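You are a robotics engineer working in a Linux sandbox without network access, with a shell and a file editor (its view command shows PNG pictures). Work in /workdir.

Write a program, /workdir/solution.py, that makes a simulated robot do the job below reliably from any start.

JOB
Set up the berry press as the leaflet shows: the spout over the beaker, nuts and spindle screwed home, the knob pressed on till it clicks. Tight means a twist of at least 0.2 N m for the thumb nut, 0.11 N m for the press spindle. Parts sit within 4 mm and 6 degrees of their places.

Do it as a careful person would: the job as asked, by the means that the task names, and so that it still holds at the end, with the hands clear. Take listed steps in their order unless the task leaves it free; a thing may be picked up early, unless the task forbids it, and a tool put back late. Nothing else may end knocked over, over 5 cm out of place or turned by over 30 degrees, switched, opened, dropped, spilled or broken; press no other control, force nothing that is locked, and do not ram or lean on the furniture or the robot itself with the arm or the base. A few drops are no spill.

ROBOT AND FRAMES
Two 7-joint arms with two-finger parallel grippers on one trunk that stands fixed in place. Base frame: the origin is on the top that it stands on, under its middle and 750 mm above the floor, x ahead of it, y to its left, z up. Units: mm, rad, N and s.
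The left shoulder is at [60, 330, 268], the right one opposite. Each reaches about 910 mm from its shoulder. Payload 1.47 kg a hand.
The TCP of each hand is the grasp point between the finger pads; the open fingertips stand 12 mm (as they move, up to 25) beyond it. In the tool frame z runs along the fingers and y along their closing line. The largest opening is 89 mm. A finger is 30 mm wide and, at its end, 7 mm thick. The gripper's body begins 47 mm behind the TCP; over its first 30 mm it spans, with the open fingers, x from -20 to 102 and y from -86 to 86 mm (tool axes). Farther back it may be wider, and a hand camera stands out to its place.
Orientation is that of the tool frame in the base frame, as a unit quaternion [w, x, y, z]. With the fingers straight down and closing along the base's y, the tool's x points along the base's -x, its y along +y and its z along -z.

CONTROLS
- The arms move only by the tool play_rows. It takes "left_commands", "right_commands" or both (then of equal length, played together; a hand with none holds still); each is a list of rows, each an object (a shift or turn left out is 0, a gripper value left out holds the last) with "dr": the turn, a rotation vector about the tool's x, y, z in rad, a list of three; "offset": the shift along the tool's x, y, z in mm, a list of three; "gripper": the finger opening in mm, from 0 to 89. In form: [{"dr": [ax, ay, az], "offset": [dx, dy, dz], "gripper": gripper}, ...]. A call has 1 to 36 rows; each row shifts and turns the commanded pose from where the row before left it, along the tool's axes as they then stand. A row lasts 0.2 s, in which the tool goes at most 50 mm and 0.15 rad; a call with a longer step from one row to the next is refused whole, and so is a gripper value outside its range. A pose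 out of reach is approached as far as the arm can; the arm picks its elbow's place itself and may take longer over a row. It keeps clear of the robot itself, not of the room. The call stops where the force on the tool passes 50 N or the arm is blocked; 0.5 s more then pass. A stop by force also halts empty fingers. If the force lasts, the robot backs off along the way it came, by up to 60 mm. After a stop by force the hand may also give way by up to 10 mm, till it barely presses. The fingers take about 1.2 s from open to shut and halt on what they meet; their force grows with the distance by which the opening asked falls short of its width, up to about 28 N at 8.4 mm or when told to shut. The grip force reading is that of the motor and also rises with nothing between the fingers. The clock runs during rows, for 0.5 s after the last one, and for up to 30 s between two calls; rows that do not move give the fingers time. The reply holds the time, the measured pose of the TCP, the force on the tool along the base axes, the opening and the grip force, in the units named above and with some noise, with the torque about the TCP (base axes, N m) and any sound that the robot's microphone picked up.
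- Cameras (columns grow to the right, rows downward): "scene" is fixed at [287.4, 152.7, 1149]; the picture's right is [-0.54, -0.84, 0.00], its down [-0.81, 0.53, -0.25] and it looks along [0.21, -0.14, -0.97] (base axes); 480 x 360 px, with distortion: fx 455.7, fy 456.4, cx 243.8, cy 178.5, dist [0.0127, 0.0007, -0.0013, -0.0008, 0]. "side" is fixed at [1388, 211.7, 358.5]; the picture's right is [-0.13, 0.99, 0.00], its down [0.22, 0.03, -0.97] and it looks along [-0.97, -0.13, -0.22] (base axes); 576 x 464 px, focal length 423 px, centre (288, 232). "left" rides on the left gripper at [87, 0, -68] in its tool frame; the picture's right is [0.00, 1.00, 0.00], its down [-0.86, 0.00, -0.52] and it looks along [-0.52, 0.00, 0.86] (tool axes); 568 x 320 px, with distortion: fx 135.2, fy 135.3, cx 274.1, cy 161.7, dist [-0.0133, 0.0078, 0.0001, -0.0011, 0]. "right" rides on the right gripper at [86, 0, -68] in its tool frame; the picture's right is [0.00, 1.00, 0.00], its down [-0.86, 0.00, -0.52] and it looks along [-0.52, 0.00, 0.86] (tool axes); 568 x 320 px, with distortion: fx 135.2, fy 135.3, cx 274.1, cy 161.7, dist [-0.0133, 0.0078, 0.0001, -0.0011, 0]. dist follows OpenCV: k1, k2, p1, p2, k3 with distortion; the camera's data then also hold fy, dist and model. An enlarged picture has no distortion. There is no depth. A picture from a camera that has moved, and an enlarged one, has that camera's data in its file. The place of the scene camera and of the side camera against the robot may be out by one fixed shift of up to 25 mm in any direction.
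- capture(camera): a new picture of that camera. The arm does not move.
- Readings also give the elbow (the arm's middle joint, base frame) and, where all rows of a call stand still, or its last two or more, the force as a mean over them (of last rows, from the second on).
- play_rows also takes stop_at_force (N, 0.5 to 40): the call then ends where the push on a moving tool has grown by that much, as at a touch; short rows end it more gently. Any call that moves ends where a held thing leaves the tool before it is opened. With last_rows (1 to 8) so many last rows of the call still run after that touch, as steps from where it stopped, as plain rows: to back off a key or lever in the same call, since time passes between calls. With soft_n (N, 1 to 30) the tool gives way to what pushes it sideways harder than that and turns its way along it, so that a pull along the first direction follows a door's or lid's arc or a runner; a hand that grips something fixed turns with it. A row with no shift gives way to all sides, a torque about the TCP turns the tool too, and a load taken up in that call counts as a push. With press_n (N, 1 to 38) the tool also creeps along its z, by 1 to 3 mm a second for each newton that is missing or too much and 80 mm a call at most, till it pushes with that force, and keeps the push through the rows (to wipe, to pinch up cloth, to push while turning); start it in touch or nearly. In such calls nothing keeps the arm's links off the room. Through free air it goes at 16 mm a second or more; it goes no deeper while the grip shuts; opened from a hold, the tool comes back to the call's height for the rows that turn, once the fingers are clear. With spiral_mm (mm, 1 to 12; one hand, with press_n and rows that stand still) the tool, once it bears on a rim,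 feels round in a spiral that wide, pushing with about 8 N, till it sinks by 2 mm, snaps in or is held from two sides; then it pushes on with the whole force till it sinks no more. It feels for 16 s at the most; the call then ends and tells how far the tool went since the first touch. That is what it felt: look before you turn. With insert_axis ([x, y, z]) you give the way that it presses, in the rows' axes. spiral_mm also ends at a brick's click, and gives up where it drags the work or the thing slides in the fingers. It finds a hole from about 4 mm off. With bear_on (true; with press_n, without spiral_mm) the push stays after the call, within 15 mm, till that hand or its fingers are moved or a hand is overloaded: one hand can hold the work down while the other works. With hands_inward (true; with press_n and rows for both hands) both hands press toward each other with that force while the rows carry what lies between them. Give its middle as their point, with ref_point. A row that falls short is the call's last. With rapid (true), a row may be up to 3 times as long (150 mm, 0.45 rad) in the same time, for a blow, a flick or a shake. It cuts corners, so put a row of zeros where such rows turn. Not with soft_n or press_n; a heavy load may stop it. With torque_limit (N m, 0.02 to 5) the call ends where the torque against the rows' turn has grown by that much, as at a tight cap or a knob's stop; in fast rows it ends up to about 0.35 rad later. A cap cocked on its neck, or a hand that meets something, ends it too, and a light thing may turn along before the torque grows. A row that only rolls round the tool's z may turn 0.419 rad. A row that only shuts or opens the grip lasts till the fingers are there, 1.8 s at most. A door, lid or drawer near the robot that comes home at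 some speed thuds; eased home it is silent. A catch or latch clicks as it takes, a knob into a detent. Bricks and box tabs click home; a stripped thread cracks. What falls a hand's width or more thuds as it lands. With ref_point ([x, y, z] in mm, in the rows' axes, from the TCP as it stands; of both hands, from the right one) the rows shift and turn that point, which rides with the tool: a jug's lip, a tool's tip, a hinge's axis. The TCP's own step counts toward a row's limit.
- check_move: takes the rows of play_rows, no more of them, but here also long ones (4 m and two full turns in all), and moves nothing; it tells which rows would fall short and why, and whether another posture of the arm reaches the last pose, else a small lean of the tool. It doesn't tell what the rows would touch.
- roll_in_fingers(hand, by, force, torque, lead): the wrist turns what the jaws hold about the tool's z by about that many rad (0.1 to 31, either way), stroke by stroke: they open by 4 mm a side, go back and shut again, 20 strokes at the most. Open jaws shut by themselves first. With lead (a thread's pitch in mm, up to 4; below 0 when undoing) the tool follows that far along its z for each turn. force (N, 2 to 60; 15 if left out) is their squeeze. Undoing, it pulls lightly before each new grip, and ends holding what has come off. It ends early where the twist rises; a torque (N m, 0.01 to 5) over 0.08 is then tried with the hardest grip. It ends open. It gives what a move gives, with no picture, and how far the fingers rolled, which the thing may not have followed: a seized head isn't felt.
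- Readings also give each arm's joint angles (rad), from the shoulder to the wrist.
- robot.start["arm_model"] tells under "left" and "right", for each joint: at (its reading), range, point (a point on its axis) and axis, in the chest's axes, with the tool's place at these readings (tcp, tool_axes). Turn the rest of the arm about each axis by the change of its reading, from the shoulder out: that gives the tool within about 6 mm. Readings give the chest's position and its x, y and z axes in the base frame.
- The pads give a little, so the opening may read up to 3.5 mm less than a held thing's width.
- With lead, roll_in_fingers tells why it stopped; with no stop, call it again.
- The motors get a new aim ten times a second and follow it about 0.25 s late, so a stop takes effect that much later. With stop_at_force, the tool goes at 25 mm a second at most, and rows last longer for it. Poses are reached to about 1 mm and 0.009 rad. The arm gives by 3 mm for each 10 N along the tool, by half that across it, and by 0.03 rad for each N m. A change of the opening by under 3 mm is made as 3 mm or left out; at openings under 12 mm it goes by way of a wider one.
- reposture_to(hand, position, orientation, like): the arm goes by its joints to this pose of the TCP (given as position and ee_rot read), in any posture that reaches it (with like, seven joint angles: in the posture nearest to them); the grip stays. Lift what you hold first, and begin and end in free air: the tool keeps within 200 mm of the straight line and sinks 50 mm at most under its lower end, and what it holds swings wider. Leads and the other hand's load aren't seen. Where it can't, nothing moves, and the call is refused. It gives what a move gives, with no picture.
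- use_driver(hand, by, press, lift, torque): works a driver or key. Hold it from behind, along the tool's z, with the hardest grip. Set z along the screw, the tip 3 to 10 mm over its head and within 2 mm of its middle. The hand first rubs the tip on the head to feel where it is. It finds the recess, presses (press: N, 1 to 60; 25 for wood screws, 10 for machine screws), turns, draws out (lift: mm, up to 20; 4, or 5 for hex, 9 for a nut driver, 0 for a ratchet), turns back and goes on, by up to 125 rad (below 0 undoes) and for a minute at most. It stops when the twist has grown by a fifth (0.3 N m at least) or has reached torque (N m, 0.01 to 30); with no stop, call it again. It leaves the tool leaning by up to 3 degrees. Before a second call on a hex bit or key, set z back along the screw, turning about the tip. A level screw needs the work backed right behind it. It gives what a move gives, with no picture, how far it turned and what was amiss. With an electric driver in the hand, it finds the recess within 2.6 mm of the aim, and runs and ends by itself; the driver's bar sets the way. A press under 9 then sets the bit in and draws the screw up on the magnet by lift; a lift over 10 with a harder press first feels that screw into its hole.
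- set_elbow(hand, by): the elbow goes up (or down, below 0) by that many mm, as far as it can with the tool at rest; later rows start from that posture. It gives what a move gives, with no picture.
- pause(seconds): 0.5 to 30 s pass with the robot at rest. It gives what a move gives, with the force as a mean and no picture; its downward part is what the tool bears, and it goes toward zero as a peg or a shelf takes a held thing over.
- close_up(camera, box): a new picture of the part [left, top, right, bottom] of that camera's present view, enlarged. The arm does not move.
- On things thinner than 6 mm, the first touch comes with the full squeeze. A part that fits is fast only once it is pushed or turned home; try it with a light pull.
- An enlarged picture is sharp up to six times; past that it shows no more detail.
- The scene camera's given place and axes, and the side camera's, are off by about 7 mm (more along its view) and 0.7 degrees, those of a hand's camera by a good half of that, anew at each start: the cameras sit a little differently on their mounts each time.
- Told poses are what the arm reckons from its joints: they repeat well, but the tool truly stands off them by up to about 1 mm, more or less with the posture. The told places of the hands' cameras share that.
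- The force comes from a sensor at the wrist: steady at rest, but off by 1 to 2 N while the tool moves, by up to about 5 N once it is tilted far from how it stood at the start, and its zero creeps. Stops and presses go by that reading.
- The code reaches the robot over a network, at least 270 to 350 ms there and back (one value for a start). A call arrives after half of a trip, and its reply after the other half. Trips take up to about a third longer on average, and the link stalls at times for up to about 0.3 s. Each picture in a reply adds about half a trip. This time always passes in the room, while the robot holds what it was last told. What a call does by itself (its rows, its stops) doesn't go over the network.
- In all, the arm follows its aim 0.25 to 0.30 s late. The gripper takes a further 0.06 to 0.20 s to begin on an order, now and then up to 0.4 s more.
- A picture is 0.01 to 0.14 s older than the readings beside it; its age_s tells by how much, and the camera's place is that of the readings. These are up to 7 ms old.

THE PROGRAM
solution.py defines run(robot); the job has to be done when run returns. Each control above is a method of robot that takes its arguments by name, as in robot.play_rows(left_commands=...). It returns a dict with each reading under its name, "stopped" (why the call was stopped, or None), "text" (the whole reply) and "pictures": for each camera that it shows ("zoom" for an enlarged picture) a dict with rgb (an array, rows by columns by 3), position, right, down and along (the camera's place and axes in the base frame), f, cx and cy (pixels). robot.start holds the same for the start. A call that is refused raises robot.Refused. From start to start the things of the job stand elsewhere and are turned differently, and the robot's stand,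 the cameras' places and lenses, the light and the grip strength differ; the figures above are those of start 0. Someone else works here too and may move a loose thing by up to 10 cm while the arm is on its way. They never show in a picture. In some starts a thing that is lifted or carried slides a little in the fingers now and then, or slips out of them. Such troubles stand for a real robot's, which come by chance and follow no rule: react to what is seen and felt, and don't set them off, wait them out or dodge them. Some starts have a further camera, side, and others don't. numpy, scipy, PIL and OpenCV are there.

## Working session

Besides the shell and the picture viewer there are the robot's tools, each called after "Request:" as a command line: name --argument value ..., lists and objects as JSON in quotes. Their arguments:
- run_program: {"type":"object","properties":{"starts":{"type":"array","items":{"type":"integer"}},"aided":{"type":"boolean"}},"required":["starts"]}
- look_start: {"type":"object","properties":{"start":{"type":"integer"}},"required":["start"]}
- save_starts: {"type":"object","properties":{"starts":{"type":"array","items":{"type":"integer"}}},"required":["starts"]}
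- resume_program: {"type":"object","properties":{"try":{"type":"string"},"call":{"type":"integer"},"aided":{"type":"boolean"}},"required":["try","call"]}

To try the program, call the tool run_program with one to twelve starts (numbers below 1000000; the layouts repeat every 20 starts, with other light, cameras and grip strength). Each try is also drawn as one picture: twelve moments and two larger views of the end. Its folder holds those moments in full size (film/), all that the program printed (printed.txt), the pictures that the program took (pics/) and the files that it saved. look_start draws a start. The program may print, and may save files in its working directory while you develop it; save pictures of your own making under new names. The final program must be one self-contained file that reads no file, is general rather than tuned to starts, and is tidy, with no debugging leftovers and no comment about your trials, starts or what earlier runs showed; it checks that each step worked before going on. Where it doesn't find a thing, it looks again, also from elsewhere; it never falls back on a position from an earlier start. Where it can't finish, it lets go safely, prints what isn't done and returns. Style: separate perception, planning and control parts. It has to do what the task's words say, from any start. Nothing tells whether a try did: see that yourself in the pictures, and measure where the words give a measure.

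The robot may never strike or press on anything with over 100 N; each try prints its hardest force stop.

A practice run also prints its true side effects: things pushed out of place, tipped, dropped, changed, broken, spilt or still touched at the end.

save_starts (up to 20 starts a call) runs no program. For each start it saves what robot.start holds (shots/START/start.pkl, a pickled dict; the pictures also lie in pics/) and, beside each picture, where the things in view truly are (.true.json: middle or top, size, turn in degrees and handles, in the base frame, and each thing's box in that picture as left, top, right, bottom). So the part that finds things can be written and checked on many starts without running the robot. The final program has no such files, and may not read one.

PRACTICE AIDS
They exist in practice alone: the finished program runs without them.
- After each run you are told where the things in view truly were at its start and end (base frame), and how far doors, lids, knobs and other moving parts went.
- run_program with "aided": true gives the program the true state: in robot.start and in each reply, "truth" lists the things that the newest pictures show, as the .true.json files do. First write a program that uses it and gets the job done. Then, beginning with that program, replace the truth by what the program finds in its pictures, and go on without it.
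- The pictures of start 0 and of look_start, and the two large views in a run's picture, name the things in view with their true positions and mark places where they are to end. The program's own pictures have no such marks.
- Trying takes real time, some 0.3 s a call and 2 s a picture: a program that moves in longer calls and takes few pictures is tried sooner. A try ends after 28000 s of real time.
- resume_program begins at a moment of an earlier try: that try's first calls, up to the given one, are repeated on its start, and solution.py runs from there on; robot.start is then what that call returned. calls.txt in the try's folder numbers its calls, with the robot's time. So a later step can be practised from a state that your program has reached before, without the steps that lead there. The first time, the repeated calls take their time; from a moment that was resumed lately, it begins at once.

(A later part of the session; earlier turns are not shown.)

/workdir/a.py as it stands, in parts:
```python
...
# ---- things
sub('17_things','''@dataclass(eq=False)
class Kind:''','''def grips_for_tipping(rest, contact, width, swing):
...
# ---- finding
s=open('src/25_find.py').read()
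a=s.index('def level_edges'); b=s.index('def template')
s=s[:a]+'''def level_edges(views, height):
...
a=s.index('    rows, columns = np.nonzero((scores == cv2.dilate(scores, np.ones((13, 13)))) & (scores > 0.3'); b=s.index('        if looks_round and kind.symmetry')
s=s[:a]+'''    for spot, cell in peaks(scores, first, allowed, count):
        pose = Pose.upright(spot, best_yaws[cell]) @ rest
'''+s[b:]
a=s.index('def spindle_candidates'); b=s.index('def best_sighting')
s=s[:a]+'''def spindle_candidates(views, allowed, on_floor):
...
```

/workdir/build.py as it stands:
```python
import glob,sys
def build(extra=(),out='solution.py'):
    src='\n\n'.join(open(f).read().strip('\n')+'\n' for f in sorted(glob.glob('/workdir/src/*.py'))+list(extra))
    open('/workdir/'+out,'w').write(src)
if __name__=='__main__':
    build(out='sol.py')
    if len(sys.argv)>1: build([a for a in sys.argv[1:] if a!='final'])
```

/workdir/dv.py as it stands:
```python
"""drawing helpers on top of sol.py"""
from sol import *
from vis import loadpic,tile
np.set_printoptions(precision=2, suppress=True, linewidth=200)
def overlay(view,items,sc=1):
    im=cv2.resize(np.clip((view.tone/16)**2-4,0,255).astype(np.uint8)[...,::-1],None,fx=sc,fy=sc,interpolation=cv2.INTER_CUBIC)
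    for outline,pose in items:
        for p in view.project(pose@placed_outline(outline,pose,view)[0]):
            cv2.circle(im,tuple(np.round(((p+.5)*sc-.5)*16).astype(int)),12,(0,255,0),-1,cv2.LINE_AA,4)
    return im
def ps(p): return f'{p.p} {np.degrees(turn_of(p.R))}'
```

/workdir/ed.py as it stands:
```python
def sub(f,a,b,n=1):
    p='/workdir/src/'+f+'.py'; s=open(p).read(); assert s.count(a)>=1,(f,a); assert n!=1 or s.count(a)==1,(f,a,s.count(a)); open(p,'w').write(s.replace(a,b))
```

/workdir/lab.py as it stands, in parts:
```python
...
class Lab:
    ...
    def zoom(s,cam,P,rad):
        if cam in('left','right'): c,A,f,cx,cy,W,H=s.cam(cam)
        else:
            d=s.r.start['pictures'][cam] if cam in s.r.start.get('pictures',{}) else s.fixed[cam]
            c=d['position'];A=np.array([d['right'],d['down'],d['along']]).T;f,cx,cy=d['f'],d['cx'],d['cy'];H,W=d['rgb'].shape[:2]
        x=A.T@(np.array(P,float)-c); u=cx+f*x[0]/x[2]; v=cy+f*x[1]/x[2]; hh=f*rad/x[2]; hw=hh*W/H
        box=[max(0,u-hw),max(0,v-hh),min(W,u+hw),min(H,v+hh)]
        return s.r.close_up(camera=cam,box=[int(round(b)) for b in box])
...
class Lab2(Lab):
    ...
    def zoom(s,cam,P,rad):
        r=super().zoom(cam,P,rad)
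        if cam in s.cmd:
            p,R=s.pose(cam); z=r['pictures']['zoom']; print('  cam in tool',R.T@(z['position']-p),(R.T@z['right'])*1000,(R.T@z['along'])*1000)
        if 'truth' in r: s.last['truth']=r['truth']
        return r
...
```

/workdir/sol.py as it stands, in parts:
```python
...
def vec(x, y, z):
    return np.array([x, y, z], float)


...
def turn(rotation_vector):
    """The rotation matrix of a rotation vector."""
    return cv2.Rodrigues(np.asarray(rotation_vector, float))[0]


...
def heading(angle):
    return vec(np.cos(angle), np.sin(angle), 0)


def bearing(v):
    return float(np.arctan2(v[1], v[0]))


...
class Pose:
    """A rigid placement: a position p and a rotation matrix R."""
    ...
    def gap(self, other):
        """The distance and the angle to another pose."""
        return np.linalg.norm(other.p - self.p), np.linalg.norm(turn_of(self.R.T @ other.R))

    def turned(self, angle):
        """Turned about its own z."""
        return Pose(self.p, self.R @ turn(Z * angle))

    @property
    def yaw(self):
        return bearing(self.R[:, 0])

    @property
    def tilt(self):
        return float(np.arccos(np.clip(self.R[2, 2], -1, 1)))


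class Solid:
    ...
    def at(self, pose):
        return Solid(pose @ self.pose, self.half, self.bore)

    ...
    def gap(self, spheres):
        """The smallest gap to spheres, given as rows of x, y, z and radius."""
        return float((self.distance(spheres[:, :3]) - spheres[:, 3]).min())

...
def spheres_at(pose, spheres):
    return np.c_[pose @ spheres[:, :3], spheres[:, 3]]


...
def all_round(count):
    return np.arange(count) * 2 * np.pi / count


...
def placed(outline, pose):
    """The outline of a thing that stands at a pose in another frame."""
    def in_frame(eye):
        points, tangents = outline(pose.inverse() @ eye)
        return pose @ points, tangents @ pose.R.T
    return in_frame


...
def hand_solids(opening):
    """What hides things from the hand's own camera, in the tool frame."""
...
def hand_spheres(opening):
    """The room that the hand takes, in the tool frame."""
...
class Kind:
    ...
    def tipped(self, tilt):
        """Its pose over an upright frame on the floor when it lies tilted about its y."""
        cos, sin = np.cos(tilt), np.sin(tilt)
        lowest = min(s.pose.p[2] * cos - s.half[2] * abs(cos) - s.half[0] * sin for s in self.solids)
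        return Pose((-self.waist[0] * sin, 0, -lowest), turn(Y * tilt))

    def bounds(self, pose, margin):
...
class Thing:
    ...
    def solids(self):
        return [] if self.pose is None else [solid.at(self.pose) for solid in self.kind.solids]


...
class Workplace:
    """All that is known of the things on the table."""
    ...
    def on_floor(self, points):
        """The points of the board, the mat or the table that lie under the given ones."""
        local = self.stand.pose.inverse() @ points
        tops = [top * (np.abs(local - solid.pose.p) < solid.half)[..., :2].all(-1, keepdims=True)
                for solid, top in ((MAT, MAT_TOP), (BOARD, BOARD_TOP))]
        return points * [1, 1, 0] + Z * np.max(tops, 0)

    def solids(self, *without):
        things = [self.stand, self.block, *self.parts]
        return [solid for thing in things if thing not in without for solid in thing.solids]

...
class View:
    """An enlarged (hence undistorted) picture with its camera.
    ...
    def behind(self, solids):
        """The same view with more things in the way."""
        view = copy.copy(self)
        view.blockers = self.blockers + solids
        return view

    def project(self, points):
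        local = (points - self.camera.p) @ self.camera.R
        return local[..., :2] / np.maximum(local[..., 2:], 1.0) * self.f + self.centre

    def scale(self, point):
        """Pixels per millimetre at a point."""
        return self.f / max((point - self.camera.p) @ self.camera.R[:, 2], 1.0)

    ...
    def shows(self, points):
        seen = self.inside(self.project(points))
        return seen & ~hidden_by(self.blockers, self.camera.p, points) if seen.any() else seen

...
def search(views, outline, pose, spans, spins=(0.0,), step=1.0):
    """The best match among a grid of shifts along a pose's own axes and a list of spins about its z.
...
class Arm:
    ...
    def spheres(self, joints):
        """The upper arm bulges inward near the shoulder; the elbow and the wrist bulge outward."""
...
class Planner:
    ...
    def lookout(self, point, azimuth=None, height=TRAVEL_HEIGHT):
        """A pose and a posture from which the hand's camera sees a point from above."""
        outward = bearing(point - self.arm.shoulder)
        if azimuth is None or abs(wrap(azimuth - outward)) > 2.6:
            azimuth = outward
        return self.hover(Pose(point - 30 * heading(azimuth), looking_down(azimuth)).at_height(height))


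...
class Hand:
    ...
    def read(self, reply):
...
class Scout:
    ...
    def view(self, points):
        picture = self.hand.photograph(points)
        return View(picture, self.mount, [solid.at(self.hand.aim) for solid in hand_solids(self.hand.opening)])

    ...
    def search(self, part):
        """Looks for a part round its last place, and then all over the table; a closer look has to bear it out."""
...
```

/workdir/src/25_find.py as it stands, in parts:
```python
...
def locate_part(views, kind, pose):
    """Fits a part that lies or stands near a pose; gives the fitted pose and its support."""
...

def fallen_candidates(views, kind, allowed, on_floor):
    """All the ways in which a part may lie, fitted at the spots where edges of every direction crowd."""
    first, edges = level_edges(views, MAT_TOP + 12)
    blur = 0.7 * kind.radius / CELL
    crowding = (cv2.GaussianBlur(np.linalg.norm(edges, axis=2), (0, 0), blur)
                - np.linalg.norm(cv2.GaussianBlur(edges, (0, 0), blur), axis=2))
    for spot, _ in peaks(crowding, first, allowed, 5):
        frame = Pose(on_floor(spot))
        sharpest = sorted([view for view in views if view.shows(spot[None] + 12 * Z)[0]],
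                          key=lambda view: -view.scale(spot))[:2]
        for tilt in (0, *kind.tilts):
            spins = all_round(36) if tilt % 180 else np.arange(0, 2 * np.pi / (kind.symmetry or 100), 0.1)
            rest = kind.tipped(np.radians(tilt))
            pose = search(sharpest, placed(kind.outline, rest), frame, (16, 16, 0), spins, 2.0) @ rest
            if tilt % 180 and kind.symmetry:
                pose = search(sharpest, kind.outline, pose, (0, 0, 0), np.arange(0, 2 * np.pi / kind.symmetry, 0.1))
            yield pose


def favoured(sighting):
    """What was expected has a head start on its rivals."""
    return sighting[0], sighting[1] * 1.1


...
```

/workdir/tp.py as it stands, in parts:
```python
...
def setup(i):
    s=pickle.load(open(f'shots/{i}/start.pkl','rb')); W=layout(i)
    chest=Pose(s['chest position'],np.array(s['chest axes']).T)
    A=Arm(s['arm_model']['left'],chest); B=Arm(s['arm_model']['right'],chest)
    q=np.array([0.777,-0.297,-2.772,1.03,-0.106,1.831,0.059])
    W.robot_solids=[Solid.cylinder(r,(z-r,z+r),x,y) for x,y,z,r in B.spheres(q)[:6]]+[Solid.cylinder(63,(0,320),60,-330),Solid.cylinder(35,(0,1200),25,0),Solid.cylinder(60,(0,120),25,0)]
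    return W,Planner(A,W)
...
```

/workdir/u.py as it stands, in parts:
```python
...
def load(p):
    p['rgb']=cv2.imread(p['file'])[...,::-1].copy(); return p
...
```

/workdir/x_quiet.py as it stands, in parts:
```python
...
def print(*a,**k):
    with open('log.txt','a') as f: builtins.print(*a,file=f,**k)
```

Request:
run_program --starts '[20,22,24,26,29,31]' --aided true

```text
start 20: the program ran to its end; ended at 373 s after 173 calls; force stops 0; side effects: bp spindle was dropped, not set down; bp nut1 was dropped, not set down; bp basket was dropped, not set down; bp nut0 was dropped, not set down; picture: runs/033_start20/film.png
truly, at the start (base frame, mm): juice beaker middle [366.0, -248.0, 32.0], turned -33.0 degrees; juice pan middle [245.0, -53.0, 24.0], turned -135.0 degrees; currant basket middle [479.0, -131.0, 42.0], turned -125.0 degrees; pressing plate middle [686.0, 177.0, 30.0], turned -23.0 degrees; cross beam middle [549.0, 286.0, 19.0], turned 126.0 degrees; thumb nut middle [602.0, 98.0, 20.0], turned 153.0 degrees; thumb nut middle [701.0, 295.0, 20.0], turned 25.0 degrees; press spindle middle [561.0, 8.0, 22.0], turned 91.0 degrees; star knob middle [590.0, -52.0, 25.0], turned -42.0 degrees; press stand middle [414.0, 53.0, 101.0], turned 45.0 degrees; press leaflet middle [226.0, 242.0, 133.0], turned 46.0 degrees; press work board middle [435.0, 32.0, 17.0], turned 45.0 degrees
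truly, at the end (base frame, mm): juice beaker middle [365.0, -253.0, 32.0], turned -35.0 degrees; juice pan middle [245.0, -53.0, 24.0], turned -135.0 degrees; currant basket middle [432.0, -182.0, 42.0], turned -132.0 degrees; pressing plate middle [738.0, 214.0, 30.0], turned -23.0 degrees; cross beam middle [549.0, 286.0, 19.0], turned 126.0 degrees; thumb nut middle [609.0, 130.0, 25.0], turned 165.0 degrees; thumb nut middle [705.0, 295.0, 20.0], turned 9.0 degrees; press spindle middle [571.0, 19.0, 22.0], turned 100.0 degrees; star knob middle [224.0, -204.0, 37.0], turned -180.0 degrees; press stand middle [414.0, 53.0, 101.0], turned 45.0 degrees; press work board middle [435.0, 32.0, 17.0], turned 45.0 degrees
truly, parts that move: spinner lid turns from 0 (shut) to 100 (open) degrees: -0 at the start, -0 to -0 on the way, -0 at the end; spinner basket turns from 0 (shut) to 360 (open) degrees: -0 at the start, -0 to -0 on the way, -0 at the end
FAILED a move was cut short: left hand out of reach, approached as far as the arm can 134.3
spindle0 [571.0, 19.0, 22.0] tilt 85 moved 50 t 183
FAILED it isn't where it was 192.1
nut2 [705.0, 295.0, 20.0] tilt 0 moved 4 t 240
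nut3 [609.0, 130.0, 25.0] tilt 90 moved 33 t 285
beaker4 [365.0, -253.0, 32.0] tilt 0 moved 4 t 329
basket5 [432.0, -182.0, 42.0] tilt 0 moved 69 t 373

start 22: the program ran to its end; ended at 418 s after 191 calls; force stops 0; side effects: none; picture: runs/033_start22/film.png
truly, at the start (base frame, mm): juice beaker middle [327.0, -189.0, 32.0], turned 127.0 degrees; juice pan middle [125.0, -103.0, 24.0], turned -48.0 degrees; currant basket middle [247.0, -319.0, 42.0], turned 57.0 degrees; pressing plate middle [733.0, 187.0, 30.0], turned -47.0 degrees; cross beam middle [590.0, 272.0, 19.0], turned 135.0 degrees; thumb nut middle [680.0, 262.0, 20.0], turned 164.0 degrees; thumb nut middle [496.0, 276.0, 20.0], turned -15.0 degrees; press spindle middle [655.0, 20.0, 22.0], turned -16.0 degrees; star knob middle [645.0, 331.0, 25.0], turned -90.0 degrees; press leaflet middle [245.0, 264.0, 133.0], turned 46.0 degrees; press stand middle [414.0, 53.0, 101.0], turned 45.0 degrees; press work board middle [435.0, 32.0, 17.0], turned 45.0 degrees; spinner lid middle [503.0, 649.0, 156.0], turned to -0.0 degrees (shut 0.0, open 100.0)
truly, at the end (base frame, mm): juice beaker middle [326.0, -179.0, 32.0], turned 128.0 degrees; juice pan middle [125.0, -103.0, 24.0], turned -48.0 degrees; currant basket middle [293.0, -287.0, 42.0], turned 80.0 degrees; pressing plate middle [728.0, 187.0, 30.0], turned -42.0 degrees; cross beam middle [590.0, 272.0, 19.0], turned 135.0 degrees; thumb nut middle [657.0, 269.0, 25.0], turned 98.0 degrees; thumb nut middle [503.0, 280.0, 20.0], turned -63.0 degrees; press spindle middle [622.0, 26.0, 22.0], turned 158.0 degrees; star knob middle [226.0, -206.0, 37.0], turned 45.0 degrees
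truly, parts that move: spinner lid turns from 0 (shut) to 100 (open) degrees: -0 at the start, -0 to -0 on the way, -0 at the end; spinner basket turns from 0 (shut) to 360 (open) degrees: -0 at the start, -0 to -0 on the way, -0 at the end; coffee mill crank turns from 0 (shut) to 360 (open) degrees: -0 at the start, -0 to -0 on the way, -0 at the end
FAILED a move was cut short: left hand out of reach, approached as far as the arm can 135.3
spindle0 [622.0, 26.0, 22.0] tilt 85 moved 54 t 187
plate1 [728.0, 187.0, 30.0] tilt 0 moved 5 t 231
nut2 [657.0, 269.0, 25.0] tilt 90 moved 24 t 276
nut3 [503.0, 280.0, 20.0] tilt 0 moved 8 t 322
beaker4 [326.0, -179.0, 32.0] tilt 0 moved 9 t 366
FAILED a move was cut short: left hand out of reach, approached as far as the arm can 412.3

start 24: the program ran to its end; ended at 537 s after 256 calls; force stops 0; side effects: bp basket was dropped, not set down; bp plate was dropped, not set down; bp spindle was dropped, not set down; picture: runs/033_start24/film.png
truly, at the start (base frame, mm): juice beaker middle [355.0, -216.0, 32.0], turned 55.0 degrees; juice pan middle [119.0, -124.0, 24.0], turned -144.0 degrees; currant basket middle [253.0, -30.0, 42.0], turned -39.0 degrees; pressing plate middle [552.0, 180.0, 30.0], turned 94.0 degrees; cross beam middle [583.0, 293.0, 19.0], turned 130.0 degrees; thumb nut middle [481.0, -96.0, 20.0], turned 148.0 degrees; thumb nut middle [708.0, 285.0, 20.0], turned 26.0 degrees; press spindle middle [603.0, 109.0, 22.0], turned 90.0 degrees; star knob middle [636.0, 355.0, 25.0], turned 163.0 degrees; press leaflet middle [249.0, 267.0, 133.0], turned 46.0 degrees; press stand middle [414.0, 53.0, 101.0], turned 45.0 degrees; press work board middle [435.0, 32.0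, 17.0], turned 45.0 degrees; spinner lid middle [503.0, 649.0, 156.0], turned to -0.0 degrees (shut 0.0, open 100.0); spinner basket middle [499.0, 654.0, 80.0], turned to -0.0 degrees (shut 0.0, open 360.0)
truly, at the end (base frame, mm): juice beaker middle [359.0, -232.0, 32.0], turned 51.0 degrees; juice pan middle [119.0, -124.0, 24.0], turned -144.0 degrees; currant basket middle [169.0, -31.0, 42.0], turned -36.0 degrees; pressing plate middle [556.0, 182.0, 30.0], turned 88.0 degrees; cross beam middle [583.0, 293.0, 19.0], turned 130.0 degrees; thumb nut middle [487.0, -101.0, 20.0], turned 164.0 degrees; thumb nut middle [743.0, 257.0, 20.0], turned 60.0 degrees; press spindle middle [613.0, 104.0, 22.0], turned 93.0 degrees; star knob middle [265.0, -135.0, 29.0], turned -168.0 degrees; coffee mill crank middle [-165.0, 33.0, 85.0], turned to -0.0 degrees (shut 0.0, open 360.0); coffee mill middle [-219.0, -21.0, 114.0], turned 45.0 degrees; grounds glass middle [-218.0, -23.0, 46.0], turned 45.0 degrees
truly, parts that move: spinner lid turns from 0 (shut) to 100 (open) degrees: -0 at the start, -0 to -0 on the way, -0 at the end; spinner basket turns from 0 (shut) to 360 (open) degrees: -0 at the start, -0 to -0 on the way, -0 at the end; coffee mill crank turns from 0 (shut) to 360 (open) degrees: -0 at the start, -0 to -0 on the way, -0 at the end
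knob90 [264.0, -150.0, 37.0] tilt 90 moved 14 t 130
knob39 [273.0, -157.0, 29.0] tilt 39 moved 12 t 189
knobdrop [265.0, -135.0, 29.0] tilt 39 moved 22 t 277
spindle0 [613.0, 104.0, 22.0] tilt 85 moved 47 t 321
plate1 [556.0, 182.0, 30.0] tilt 0 moved 4 t 364
nut2 [743.0, 257.0, 20.0] tilt 180 moved 45 t 407
nut3 [487.0, -101.0, 20.0] tilt 0 moved 8 t 450
beaker4 [359.0, -232.0, 32.0] tilt 0 moved 16 t 494
basket5 [169.0, -31.0, 42.0] tilt 0 moved 84 t 536

start 26: the program ran to its end; ended at 328 s after 158 calls; force stops 0; side effects: bp plate was dropped, not set down; bp nut0 was dropped, not set down; bp spindle was dropped, not set down; picture: runs/033_start26/film.png
truly, at the start (base frame, mm): juice beaker middle [313.0, -187.0, 32.0], turned -168.0 degrees; juice pan middle [233.0, -71.0, 24.0], turned 45.0 degrees; currant basket middle [152.0, -203.0, 42.0], turned -36.0 degrees; pressing plate middle [764.0, 138.0, 30.0], turned -76.0 degrees; cross beam middle [620.0, 289.0, 19.0], turned 82.0 degrees; thumb nut middle [439.0, -118.0, 20.0], turned -118.0 degrees; thumb nut middle [698.0, 62.0, 20.0], turned 123.0 degrees; press spindle middle [629.0, 138.0, 22.0], turned 141.0 degrees; star knob middle [534.0, 179.0, 25.0], turned -63.0 degrees; press leaflet middle [226.0, 242.0, 133.0], turned 46.0 degrees; press stand middle [414.0, 53.0, 101.0], turned 45.0 degrees; press work board middle [435.0, 32.0, 17.0], turned 45.0 degrees
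truly, at the end (base frame, mm): juice beaker middle [321.0, -193.0, 32.0], turned -161.0 degrees; juice pan middle [233.0, -71.0, 24.0], turned 45.0 degrees; currant basket middle [168.0, -203.0, 42.0], turned -33.0 degrees; pressing plate middle [769.0, 134.0, 30.0], turned -73.0 degrees; cross beam middle [620.0, 289.0, 19.0], turned 82.0 degrees; thumb nut middle [426.0, -98.0, 25.0], turned -156.0 degrees; thumb nut middle [653.0, 72.0, 20.0], turned 31.0 degrees; press spindle middle [624.0, 138.0, 22.0], turned 149.0 degrees; star knob middle [534.0, 179.0, 25.0], turned -63.0 degrees
truly, parts that move: spinner lid turns from 0 (shut) to 100 (open) degrees: -0 at the start, -0 to -0 on the way, -0 at the end; coffee mill crank turns from 0 (shut) to 360 (open) degrees: -0 at the start, -0 to -0 on the way, -0 at the end
no tipping 90
spindle0 [624.0, 138.0, 22.0] tilt 85 moved 36 t 113
plate1 [769.0, 134.0, 30.0] tilt 0 moved 5 t 157
nut2 [426.0, -98.0, 25.0] tilt 90 moved 24 t 199
nut3 [653.0, 72.0, 20.0] tilt 180 moved 47 t 242
beaker4 [321.0, -193.0, 32.0] tilt 0 moved 11 t 283
FAILED a move was cut short: left hand out of reach, approached as far as the arm can 323.9

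start 29: the program ran to its end; ended at 387 s after 179 calls; force stops 0; side effects: bp basket was dropped, not set down; bp spindle was dropped, not set down; bp nut1 was dropped, not set down; bp plate was dropped, not set down; bp nut0 was dropped, not set down; picture: runs/033_start29/film.png
truly, at the start (base frame, mm): juice beaker middle [177.0, -190.0, 32.0], turned -138.0 degrees; juice pan middle [233.0, -71.0, 24.0], turned 45.0 degrees; currant basket middle [226.0, -293.0, 42.0], turned 149.0 degrees; pressing plate middle [715.0, 293.0, 30.0], turned 92.0 degrees; cross beam middle [590.0, 272.0, 19.0], turned 135.0 degrees; thumb nut middle [718.0, 82.0, 20.0], turned -81.0 degrees; thumb nut middle [529.0, 236.0, 20.0], turned -94.0 degrees; press spindle middle [602.0, -29.0, 22.0], turned -47.0 degrees; star knob middle [614.0, 363.0, 25.0], turned 88.0 degrees; press leaflet middle [226.0, 242.0, 133.0], turned 46.0 degrees; press stand middle [414.0, 53.0, 101.0], turned 45.0 degrees; press work board middle [435.0, 32.0, 17.0], turned 45.0 degrees; spinner lid middle [503.0, 649.0, 156.0], turned to -0.0 degrees (shut 0.0, open 100.0); spinner basket middle [499.0, 654.0, 80.0], turned to -0.0 degrees (shut 0.0, open 360.0)
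truly, at the end (base frame, mm): juice beaker middle [148.0, -142.0, 32.0], turned -137.0 degrees; juice pan middle [233.0, -71.0, 24.0], turned 45.0 degrees; currant basket middle [284.0, -240.0, 42.0], turned 114.0 degrees; pressing plate middle [717.0, 284.0, 30.0], turned 93.0 degrees; cross beam middle [590.0, 272.0, 19.0], turned 135.0 degrees; thumb nut middle [676.0, 95.0, 20.0], turned -135.0 degrees; thumb nut middle [561.0, 209.0, 20.0], turned 178.0 degrees; press spindle middle [606.0, -61.0, 11.0], turned -67.0 degrees; star knob middle [628.0, 127.0, 37.0], turned -45.0 degrees
truly, parts that move: spinner lid turns from 0 (shut) to 100 (open) degrees: -0 at the start, -0 to -0 on the way, -0 at the end; spinner basket turns from 0 (shut) to 360 (open) degrees: -0 at the start, -0 to -0 on the way, -0 at the end; spinner crank turns from 0 (shut) to 360 (open) degrees: -0 at the start, -0 to -0 on the way, -0 at the end; coffee mill crank turns from 0 (shut) to 360 (open) degrees: -0 at the start, -0 to -0 on the way, -0 at the end
knob90 [628.0, 127.0, 37.0] tilt 90 moved 15 t 133
FAILED it isn't where it was 144.9
spindle0 [606.0, -61.0, 11.0] tilt 84 moved 62 t 196
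plate1 [717.0, 284.0, 30.0] tilt 0 moved 10 t 241
nut2 [561.0, 209.0, 20.0] tilt 180 moved 43 t 284
nut3 [676.0, 95.0, 20.0] tilt 180 moved 45 t 327
FAILED it isn't where it was 335.6
FAILED a move was cut short: left hand out of reach, approached as far as the arm can 382.9

start 31: the program ran to its end; ended at 441 s after 207 calls; force stops 0; side effects: none; picture: runs/033_start31/film.png
truly, at the start (base frame, mm): juice beaker middle [466.0, -105.0, 32.0], turned -23.0 degrees; juice pan middle [233.0, -71.0, 24.0], turned 45.0 degrees; currant basket middle [316.0, -309.0, 42.0], turned 139.0 degrees; pressing plate middle [779.0, 220.0, 30.0], turned -18.0 degrees; cross beam middle [538.0, 347.0, 19.0], turned 39.0 degrees; thumb nut middle [639.0, 22.0, 20.0], turned -76.0 degrees; thumb nut middle [682.0, 148.0, 20.0], turned 172.0 degrees; press spindle middle [660.0, 330.0, 22.0], turned -47.0 degrees; star knob middle [525.0, 188.0, 25.0], turned -9.0 degrees; press leaflet middle [226.0, 242.0, 133.0], turned 46.0 degrees; press stand middle [414.0, 53.0, 101.0], turned 45.0 degrees; press work board middle [435.0, 32.0, 17.0], turned 45.0 degrees; spinner lid middle [503.0, 649.0, 156.0], turned to -0.0 degrees (shut 0.0, open 100.0)
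truly, at the end (base frame, mm): juice beaker middle [473.0, -108.0, 32.0], turned -26.0 degrees; juice pan middle [233.0, -71.0, 24.0], turned 45.0 degrees; currant basket middle [294.0, -306.0, 42.0], turned 133.0 degrees; pressing plate middle [711.0, 266.0, 30.0], turned -18.0 degrees; cross beam middle [538.0, 347.0, 19.0], turned 39.0 degrees; thumb nut middle [596.0, 25.0, 20.0], turned -114.0 degrees; thumb nut middle [680.0, 152.0, 20.0], turned -179.0 degrees; press spindle middle [657.0, 325.0, 22.0], turned -51.0 degrees; star knob middle [587.0, 160.0, 29.0], turned 22.0 degrees
truly, parts that move: spinner lid turns from 0 (shut) to 100 (open) degrees: -0 at the start, -0 to -0 on the way, -0 at the end; spinner basket turns from 0 (shut) to 360 (open) degrees: -0 at the start, -0 to -0 on the way, -0 at the end; spinner crank turns from 0 (shut) to 360 (open) degrees: -0 at the start, -0 to -0 on the way, -0 at the end
knob90 [586.0, 154.0, 37.0] tilt 90 moved 14 t 126
knob39 [587.0, 160.0, 29.0] tilt 39 moved 12 t 186
FAILED it isn't where it was 198.2
spindle0 [657.0, 325.0, 22.0] tilt 85 moved 44 t 246
FAILED it isn't where it was 256.2
nut2 [680.0, 152.0, 20.0] tilt 0 moved 5 t 306
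nut3 [596.0, 25.0, 20.0] tilt 180 moved 42 t 349
beaker4 [473.0, -108.0, 32.0] tilt 0 moved 8 t 391
FAILED a move was cut short: left hand out of reach, approached as far as the arm can 435.7
```

```bash
cd /workdir; ls runs/033_start*/set_* | wc -l; ls runs/033_start*/set_knob*; for s in 20 22 26; do tail -2 runs/033_start$s/stops.txt | cut -c1-250; done; grep -n -B3 -A3 "out of reach" runs/033_start20/calls.txt | cut -c1-330 | head -20; cat vis.py | head -30
```

```text
35
runs/033_start24/set_knob39.pkl
runs/033_start24/set_knob90.pkl
runs/033_start24/set_knobdrop.pkl
runs/033_start29/set_knob90.pkl
runs/033_start31/set_knob39.pkl
runs/033_start31/set_knob90.pkl
115.2 [228.3, -185.6, 46.5] [-1.3, 1.7, 1.6] stopped in row 5 (left hand): the force on the tool changed by as much as was asked; the commanded pose now lies on the row's line, as far along as the tool got
115.8 [219.7, -190.8, 49.9] [0.2, 0.4, 0.6] stopped in row 3 (left hand): the force on the tool changed by as much as was asked; the commanded pose now lies on the row's line, as far along as the tool got
172.4 [658.8, 29.8, 192.0] [-0.1, 0.2, 0.4] stopped in row 4 (left hand): the arm was blocked (upper arm on something outside); the commanded pose is now the measured one
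"""Offline measuring tools."""
import numpy as np, cv2, json, glob
from scipy.spatial.transform import Rotation as Rot
np.set_printoptions(precision=2, suppress=True, linewidth=200)
Z=np.array([0,0,1.])
def loadpic(run,n):
    d=sorted(glob.glob(f'runs/{run}*'))[0]
    f=glob.glob(f'{d}/pics/{n:03d}_*.png')[0]
    p=json.load(open(f[:-4]+'.json')); p['rgb']=cv2.imread(f)[...,::-1].copy(); return p
class V:
    def __init__(s,p,mount=np.zeros(6)):
        s.p=p; s.o0=np.array(p['position'],float); A=np.array([p['right'],p['down'],p['along']],float).T
        u,_,vt=np.linalg.svd(A); s.A0=u@vt; s.f=p['f'];s.c=np.array([p['cx'],p['cy']]); s.set(mount)
        s.img=cv2.GaussianBlur(np.sqrt(p['rgb'].astype(np.float32)+4)*16,(0,0),0.8)
    def set(s,m):
        s.o=s.o0+s.A0@m[:3]; s.A=s.A0@Rot.from_rotvec(np.array(m[3:6])/1000).as_matrix()
    def proj(s,P):
        x=(P-s.o)@s.A; return x[...,:2]/x[...,2:]*s.f+s.c
    def hit(s,px,z):
        d=s.A@np.r_[(np.array(px)-s.c)/s.f,1]; return s.o+d*(z-s.o[2])/d[2]
def circ(c,r,n=60,a0=0,a1=2*np.pi):
    a=a0+(np.arange(n)+.5)/n*(a1-a0); e=np.c_[np.cos(a),np.sin(a),0*a]
    return np.array(c)+r*e, np.c_[-e[:,1],e[:,0],0*a]
def line(a,b,n=12):
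    a=np.array(a,float);b=np.array(b,float); t=(np.arange(n)[:,None]+.5)/n
    return a+t*(b-a), np.tile((b-a)/np.linalg.norm(b-a),(n,1))
def sides(a,b,r,eye,n=12):
    a=np.array(a,float);b=np.array(b,float);ax=(b-a)/np.linalg.norm(b-a); w=eye-a; w-=ax*(w@ax); d=np.linalg.norm(w); w/=d; s=np.cross(ax,w)
    k=r/d; return cat([line(a+o,b+o,n) for o in (r*(k*w+sg*np.sqrt(1-k*k)*s) for sg in(-1,1))])
def arc(c,r,eye,near=True,n=30,half=1.2):tail: cannot open 'runs/033_start26/stops.txt' for reading: No such file or directory
```

```bash
cd /workdir; cat > fs.py <<'E'
from tp import *
import glob
def loadset(f):
    d=pickle.load(open(f,'rb')); W=Workplace()
    for t,(p,fi) in zip([W.stand,W.block]+W.parts,d['things']): t.pose=p and Pose(*p); t.fitted=fi
    V=[View(pic,Pose(*d['mount']),[s.at(Pose(*aim)) for s in hand_solids(o)]) for pic,aim,o in d['pics']]
    part=W.parts[d['index']]; part.handled=True
    return W,part,V,d['true']
def crop(v,point,half=50,sc=3,items=(),size=240):
    c=v.project(point); im=overlay(v,items,sc); h=int(half*v.scale(point)*sc); x,y=(c*sc).astype(int)
    im=cv2.copyMakeBorder(im,h,h,h,h,0); return cv2.resize(im[max(y,0):y+2*h,max(x,0):x+2*h],(size,size),interpolation=cv2.INTER_AREA)
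if __name__=='__main__':
    rows=[]
    for f in sorted(glob.glob('runs/033*/set_knob*.pkl'))[:6]:
        W,part,V,t=loadset(f); rows.append(np.hstack([crop(v,np.array(t['centre']),45,size=200) for v in V]))
    cv2.imwrite('tmp/a.png',np.hstack([np.vstack(rows[:3]),np.vstack(rows[3:6])]))
E
python3 fs.py
```

```text
(no output)
```

View /workdir/tmp/a.png

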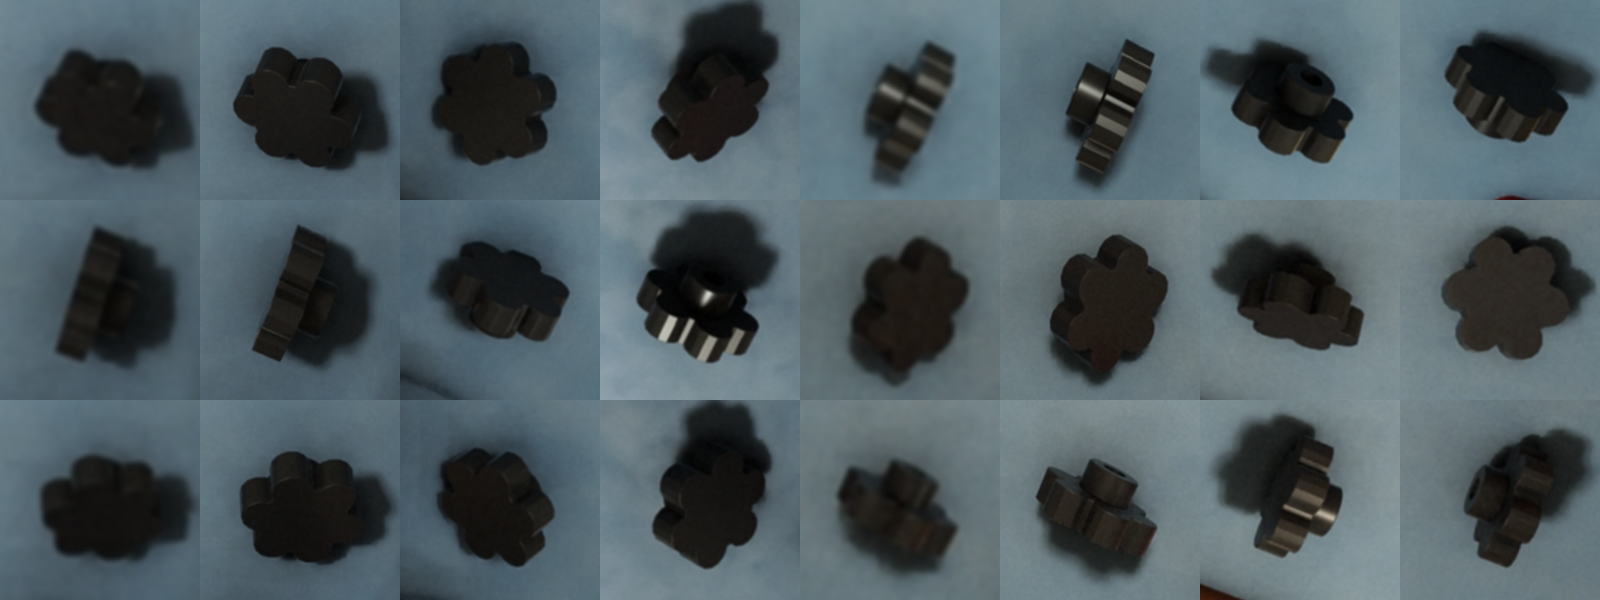

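```bash
cd /workdir; for s in 24 31 29 20 22; do echo == $s; grep -E "knob|lower|hand s" runs/033_start$s/log.txt | head -18 | cut -c1-150; done; python3 - <<'E'
import pickle,glob
for f in sorted(glob.glob('/workdir/runs/033*/set_knob*.pkl')): print(f[-28:],pickle.load(open(f,'rb'))['true'])
E
```

```text
== 24
  look knob s0.80 d[2.1 1.2 0.7] err[1.9 0.  0.6] y0.4 tilt0.0/0
  look knob s0.66 d[1.6 0.3 0.4] err[1.4 0.  1. ] y0.1 tilt0.3/0
  hand s0.68 d[-0.   0.2  0. ] [-0.2  0.1 -0.1] err[ 0.5 -0.4  0.6] tilt90.0/90
  lower True d[ 0.4  0.5 -3.1] F[ 1.4  1.1 -0.7] w52.1
  look knob s0.38 d[-1.3  4.8 -0.1] err[-0.7 -1.4  3.9] tilt90.0/90
  look knob s0.10 d[ 0.6 -2.4  0. ] err[  1.4 -10.5   4. ] tilt90.0/90
  look knob s0.38 d[-1.4  2.6  0. ] err[-0.2  2.7  3.9] tilt90.0/90
  hand s0.42 d[ 1.4  0.  -0.1] [ 0.1  0.  -0. ] err[-1.  -3.7  1.9] tilt38.9/39
  lower True d[ 0.2 -0.4 -1.2] F[ 0.2 -0.4  0.5] w50.1
  look knob s0.35 d[0.8 2.3 0. ] err[-0.7 -1.6  3.6] tilt39.0/39
  look knob s0.18 d[1.  1.  0.1] err[-3.3 -2.7  3.7] tilt141.0/39
  look knob s0.35 d[-1.1  0.  -0.3] err[-1.2 -0.4  3.3] tilt39.2/39
  hand s0.29 d[-0.5  0.  -1.1] [ 0.  0. -0.] err[-1.8 -2.7  0.5] y8.2 tilt0.2/1
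  lower True d[-0.6 -0.5 -0.6] F[ 0.4 -0.1  0.4] w51.5
  look knob s0.63 d[ 1.7  1.  -1. ] err[-0.  -2.2  2. ] y-0.0 tilt0.1/0
  look knob s0.13 d[ 0.3  1.9 -0.2] err[-1.4 -1.4  2.8] tilt180.0/0
  look knob s0.52 d[ 0.3  0.9 -1. ] err[-0.3 -1.8  1. ] y0.0 tilt0.4/0
== 31
  look knob s0.65 d[1.  0.4 0.6] err[ 0.4 -0.7  0.4] y0.4 tilt0.1/0
  look knob s0.72 d[-5.1  0.5 -0.7] err[-4.3  0.  -0.3] y0.0 tilt0.2/0
  hand s0.59 d[-0.1 -0.1  0.7] [-0.   0.  -0.2] err[ 0.3 -0.5 -4. ] tilt89.8/90
  lower True d[-0.5  0.6 -6.5] F[-0.6 -0.5  0.2] w52.1
  look knob s0.50 d[-3.3 -5.1  0.1] err[ 0.7 -0.5  4.1] tilt90.0/90
  look knob s0.17 d[1.6 3.4 0. ] err[ 7.4 10.1  4. ] tilt90.0/90
  look knob s0.46 d[1.3 0.2 0.1] err[ 1.5 -0.1  4.2] tilt89.9/90
  hand s0.46 d[ 0.9 -0.9 -0.1] [-0.  -0.  -0.1] err[3.1 1.8 2.6] tilt39.0/39
  lower True d[-0.4  0.  -1.6] F[-0.5 -0.6  0.7] w50.4
  look knob s0.24 d[-1.3 -1.1 -0. ] err[-0.   3.6  4.2] tilt39.0/39
  look knob s0.10 d[-4.5  4.2  0. ] err[-1.4  6.7  4.3] tilt141.0/39
== 29
  look knob s0.60 d[-0.2 -1.3  0.5] err[ 0.3 -1.   0.3] y-0.3 tilt0.1/0
  look knob s0.75 d[ 0.4  5.1 -0.5] err[-0.   3.3 -0.2] y-0.9 tilt0.2/0
  hand s0.63 d[ 0.2 -0.1 -0.2] [-0.1  0.1 -0.1] err[ 0.8  1.  -2.5] tilt89.8/90
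  lower True d[ 0.1 -1.7 -6.4] F[-0.1  0.3  0.1] w52.0
  look knob s0.22 d[-7.6  3.2 -0.1] err[-0.5 -3.7  3.9] tilt90.0/90
  look knob s0.12 d[ 5.6 -5.7  0.2] err[ 8.5 -9.1  4.2] tilt90.0/90
== 20
  look knob s0.63 d[ 0.6 -0.8  0. ] err[-0.5 -0.3 -0. ] y0.3 tilt0.1/0
  look knob s0.64 d[-0.8 -3.3 -0.3] err[-0.6 -3.3 -0.4] y-0.0 tilt0.2/0
  hand s0.50 d[-0.6  0.1 -0.4] [ 0.1 -0.   0.2] err[-0.9 -1.7 -2.1] tilt90.1/90
  lower True d[ 0.1  1.5 -6. ] F[-1.3  1.7  1.6] w51.7
== 22
  look knob s0.84 d[ 0.8 -0.6  0.6] err[0.4 0.1 0.6] y0.4 tilt0.0/0
  look knob s0.76 d[1.2 0.  0.5] err[0.2 0.5 1. ] y0.7 tilt0.0/0
  hand s0.78 d[0. 0. 0.] [-0.1  0.  -0.1] err[0.3 0.4 0.2] tilt90.0/90
  lower True d[-0.1  0.1 -3.3] F[0.2 0.4 0.6] w51.8
s/033_start24/set_knob39.pkl {'name': 'star knob', 'centre': [273.0, -157.0, 29.0], 'size': [52.0, 52.0, 26.0], 'yaw': -168.0, 'tilt': 39, 'foot_top_z': [-2.0, 61.0]}
s/033_start24/set_knob90.pkl {'name': 'star knob', 'centre': [264.0, -150.0, 37.0], 'size': [52.0, 52.0, 26.0], 'yaw': 91.0, 'tilt': 90, 'foot_top_z': [5.0, 69.0]}
033_start24/set_knobdrop.pkl {'name': 'star knob', 'centre': [265.0, -135.0, 29.0], 'size': [52.0, 52.0, 26.0], 'yaw': -168.0, 'tilt': 39, 'foot_top_z': [-2.0, 61.0]}
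s/033_start29/set_knob90.pkl {'name': 'star knob', 'centre': [628.0, 127.0, 37.0], 'size': [52.0, 52.0, 26.0], 'yaw': -45.0, 'tilt': 90, 'foot_top_z': [5.0, 69.0]}
s/033_start31/set_knob39.pkl {'name': 'star knob', 'centre': [587.0, 160.0, 29.0], 'size': [52.0, 52.0, 26.0], 'yaw': 22.0, 'tilt': 39, 'foot_top_z': [-2.0, 61.0]}
s/033_start31/set_knob90.pkl {'name': 'star knob', 'centre': [586.0, 154.0, 37.0], 'size': [52.0, 52.0, 26.0], 'yaw': -135.0, 'tilt': 90, 'foot_top_z': [5.0, 69.0]}
```

```bash
cd /workdir; sed -n 56,70p runs/033_start20/calls.txt | cut -c1-260; grep -c -i refus runs/031_start*/calls.txt runs/028_start*/calls.txt; grep -h -i refus runs/033_start*/calls.txt runs/031_start*/calls.txt | cut -c1-400 | head
```

```text
56 154.7 s play_rows
57 156.4 s play_rows
58 159.3 s play_rows
59 162.5 s play_rows
60 164.5 s play_rows
61 166.2 s play_rows
62 167.7 s play_rows
63 170.0 s play_rows
64 171.7 s play_rows
65 173.6 s reposture_to
66 173.9 s close_up
67 175.3 s reposture_to
68 175.7 s close_up
69 178.4 s reposture_to
70 178.8 s close_up
runs/031_start101/calls.txt:0
runs/031_start82/calls.txt:0
runs/031_start85/calls.txt:0
runs/031_start87/calls.txt:0
runs/031_start92/calls.txt:0
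runs/031_start97/calls.txt:0
runs/028_start81/calls.txt:0
runs/028_start86/calls.txt:0
runs/028_start88/calls.txt:0
runs/028_start89/calls.txt:0
runs/028_start90/calls.txt:0
runs/028_start98/calls.txt:0
```

```bash
cd /workdir; sed -n 38,52p runs/033_start20/calls.txt | cut -c1-260; python3 - <<'E'
import json,glob
for f in sorted(glob.glob('/workdir/runs/033_start20/pics/*zoom.json'))[11:19]:
    p=json.load(open(f)); print(f[-14:],[round(x) for x in p['position']])
E
python3 - <<'E'
from tp import *
W,P=setup(0); p=vec(224,-204,37); o=bearing(p-P.arm.shoulder)
for az in (o+np.pi/2,o-np.pi/2):
    pose,j=P.lookout(p+170*heading(az),az); print(pose.p,j, min(s.gap(P.arm.spheres(j)) for s in W.robot_solids), min(s.gap(spheres_at(pose,hand_spheres(89))) for s in W.robot_solids))
E
```

```text
38 116.6 s play_rows
39 119.0 s play_rows
40 121.2 s play_rows
41 123.9 s reposture_to
42 124.3 s close_up
43 125.6 s reposture_to
44 125.9 s close_up
45 128.6 s reposture_to
46 128.9 s close_up
47 134.3 s play_rows
48 135.8 s play_rows
49 137.5 s play_rows
50 139.0 s play_rows
51 142.4 s reposture_to
52 145.0 s play_rows
/035_zoom.json [613, 63, 50]
/045_zoom.json [228, -182, 178]
/056_zoom.json [244, -271, 399]
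/058_zoom.json [237, -258, 399]
/061_zoom.json [437, -138, 399]
/072_zoom.json [667, 8, 146]
/087_zoom.json [569, -28, 398]
/089_zoom.json [613, -14, 398]
[ 357.84 -162.92  330.  ] [ 1.03  0.36  0.    1.28 -0.    1.5   1.33] 125.49859191400222 232.8597286093285
[  90.16 -245.08  330.  ] [ 1.52  0.36 -0.    1.28 -0.    1.5  -1.33] -15.01694948188144 -44.50693688179064
```

```bash
cd /workdir; python3 - <<'E'
from ed import sub
sub('17_things','''        """Its pose over an upright frame on the floor when it lies tilted about its y."""
        cos, sin = np.cos(tilt), np.sin(tilt)
        lowest = min(s.pose.p[2] * cos - s.half[2] * abs(cos) - s.half[0] * sin for s in self.solids)
        return Pose((-self.waist[0] * sin, 0, -lowest), turn(Y * tilt))
''','''        """Its pose over an upright frame on the floor when it lies tilted about that frame's y."""
        cos, sin = np.cos(tilt), np.sin(tilt)
        lowest = min(s.pose.p[2] * cos - s.half[2] * abs(cos) - s.half[0] * sin for s in self.solids)
        return Pose((-self.waist[0] * sin, 0, -lowest), turn(Y * tilt)).turned(self.notch)
''')
sub('17_things','''    @property
    def top_view(self):''','''    @property
    def notch(self):
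        """The turn from a lobe to the notch beside it: a lobed thing comes to rest on two lobes."""
        return np.pi / self.symmetry if self.symmetry else 0.0

    @property
    def top_view(self):''')
sub('25_find','''def fallen_candidates(views, kind, allowed, on_floor):
    """All the ways in which a part may lie, fitted at the spots where edges of every direction crowd."""''','''def ways_to_lie(views, kind, spot):
    """For each of the ways in which a part may lie, the pose that best fits near a spot on the floor."""
    sharpest = sorted([view for view in views if view.shows(spot[None] + 12 * Z)[0]],
                      key=lambda view: -view.scale(spot))[:3]
    for tilt in (0, *kind.tilts):
        spins = all_round(36) if tilt % 180 else np.arange(0, 2 * np.pi / (kind.symmetry or 100), 0.1)
        rest = kind.tipped(np.radians(tilt))
        yield search(sharpest, placed(kind.outline, rest), Pose(spot), (16, 16, 0), spins, 2.0) @ rest


def fallen_candidates(views, kind, allowed, on_floor):
    """All the ways in which a part may lie, fitted at the spots where edges of every direction crowd."""''')
s=open('src/25_find.py').read()
a=s.index('        frame = Pose(on_floor(spot))\n'); b=s.index('def favoured')
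s=s[:a]+'        yield from ways_to_lie(views, kind, on_floor(spot))\n\n\n'+s[b:]
open('src/25_find.py','w').write(s)
E
python3 build.py; cat > t9.py <<'E'
from fs import *
import sys
for f in sorted(glob.glob(f'runs/033*/set_{sys.argv[1]}*.pkl')):
    W,part,V,t=loadset(f); k=part.kind; c=np.array(t['centre']); spot=W.on_floor(c+[5,-4,0]); out=''
    h={'knob':13,'thumb nut':8,'beaker':20,'plate':17.85}[k.name]
    t0=time.time()
    for vs in (V[:1],V[1:2],V[1:]):
        vs=[v.behind(W.solids(part)) for v in vs]
        r=[locate_part(vs,k,p) for p in ways_to_lie(vs,k,spot)]
        b=max(r,key=lambda x:x[1])
        out+=' | '+' '.join('%.2f'%s for p,s in r)+' -> %3.0f e%.1f'%(np.degrees(b[0].tilt),np.linalg.norm(b[0]@(Z*h)-c))
    print(f[14:16],'%3d'%t['tilt'],out,'%.0fs'%(time.time()-t0),flush=True)
E
python3 t9.py knob; python3 t9.py nut; python3 t9.py beaker; python3 t9.py plate
```

```text
24  39  | 0.51 0.42 0.29 0.33 ->   0 e4.2 | 0.32 0.36 0.24 0.25 ->  39 e3.3 | 0.20 0.26 0.14 0.14 ->  39 e3.2 7s
24  90  | 0.40 0.42 0.54 0.39 ->  90 e11.7 | 0.38 0.29 0.45 0.31 ->  90 e11.4 | 0.18 0.18 0.29 0.24 ->  90 e0.9 7s
24  39  | 0.39 0.49 0.30 0.29 ->  39 e3.2 | 0.30 0.37 0.12 0.19 ->  39 e9.8 | 0.19 0.32 0.11 0.16 ->  39 e3.7 7s
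29  90  | 0.37 0.31 0.45 0.28 ->  90 e2.1 | 0.28 0.24 0.59 0.30 ->  90 e2.3 | 0.16 0.24 0.36 0.14 ->  90 e2.2 6s
31  39  | 0.55 0.65 0.26 0.44 ->  39 e0.6 | 0.44 0.60 0.23 0.32 ->  39 e1.0 | 0.28 0.59 0.16 0.17 ->  39 e0.7 6s
31  90  | 0.35 0.46 0.39 0.26 ->  39 e13.8 | 0.27 0.32 0.47 0.27 ->  90 e2.3 | 0.18 0.18 0.40 0.17 ->  90 e1.5 7s
20   0  | 0.95 0.91 0.30 0.74 ->   0 e1.1 | 0.95 0.84 0.36 0.68 ->   0 e1.4 | 0.78 0.50 0.33 0.48 ->   0 e1.4 4s
20  90  | 0.38 0.51 0.36 0.39 ->  36 e3.4 | 0.33 0.34 0.59 0.35 ->  90 e4.3 | 0.39 0.38 0.61 0.26 ->  90 e2.3 4s
22  90  | 0.63 0.60 0.53 0.48 ->   0 e6.4 | 0.49 0.48 0.68 0.49 ->  90 e0.8 | 0.40 0.35 0.69 0.41 ->  90 e1.1 3s
22   0  | 0.92 0.88 0.42 0.74 ->   0 e1.3 | 0.95 0.85 0.43 0.68 ->   0 e1.1 | 0.92 0.61 0.32 0.52 ->   0 e1.1 4s
24 180  | 0.95 0.90 0.29 0.81 ->   0 e0.4 | 0.95 0.85 0.35 0.90 ->   0 e0.3 | 0.69 0.57 0.30 0.78 -> 180 e0.5 4s
24   0  | 0.91 0.88 0.40 0.79 ->   0 e0.9 | 0.96 0.86 0.38 0.69 ->   0 e0.3 | 0.86 0.59 0.31 0.50 ->   0 e0.2 3s
26  90  | 0.54 0.52 0.36 0.48 ->   0 e8.3 | 0.41 0.43 0.63 0.41 ->  90 e1.2 | 0.37 0.40 0.62 0.37 ->  90 e1.1 3s
26 180  | 0.89 0.86 0.41 0.80 ->   0 e2.2 | 0.95 0.82 0.38 0.90 ->   0 e0.6 | 0.82 0.59 0.35 0.83 -> 180 e1.1 3s
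29 180  | 0.93 0.88 0.33 0.79 ->   0 e0.9 | 0.94 0.90 0.39 0.88 ->   0 e0.6 | 0.74 0.63 0.32 0.84 -> 180 e0.8 3s
29 180  | 0.92 0.90 0.36 0.81 ->   0 e1.2 | 0.94 0.79 0.20 0.86 ->   0 e0.5 | 0.77 0.61 0.34 0.83 -> 180 e0.7 3s
31   0  | 0.92 0.91 0.29 0.78 ->   0 e1.4 | 0.95 0.93 0.37 0.68 ->   0 e1.0 | 0.87 0.56 0.32 0.52 ->   0 e0.9 3s
31 180  | 0.92 0.71 0.32 0.77 ->   0 e1.7 | 0.94 0.79 0.39 0.85 ->   0 e1.3 | 0.71 0.55 0.30 0.80 -> 180 e0.8 3s
20   0  | 0.67 0.56 ->   0 e0.8 | 0.82 0.50 ->   0 e1.3 | 0.53 0.26 ->   0 e1.2 2s
22   0  | 0.70 0.39 ->   0 e1.8 | 0.86 0.40 ->   0 e1.1 | 0.78 0.31 ->   0 e1.2 2s
24   0  | 0.60 0.40 ->   0 e1.4 | 0.84 0.47 ->   0 e0.5 | 0.58 0.25 ->   0 e0.3 2s
26   0  | 0.55 0.33 ->   0 e0.5 | 0.84 0.35 ->   0 e0.8 | 0.75 0.30 ->   0 e0.7 2s
31   0  | 0.64 0.33 ->   0 e1.2 | 0.81 0.32 ->   0 e0.7 | 0.60 0.26 ->   0 e0.9 2s
22   0  | 0.97 0.66 ->   0 e0.9 | 0.99 0.47 ->   0 e0.8 | 0.91 0.30 ->   0 e1.1 2s
24   0  | 0.95 0.62 ->   0 e1.0 | 0.97 0.51 ->   0 e1.2 | 0.84 0.30 ->   0 e1.0 2s
26   0  | 0.89 0.51 ->   0 e1.0 | 0.94 0.48 ->   0 e1.1 | 0.88 0.30 ->   0 e0.9 2s
29   0  | 0.95 0.67 ->   0 e1.3 | 0.98 0.52 ->   0 e1.2 | 0.91 0.30 ->   0 e1.1 2s
```

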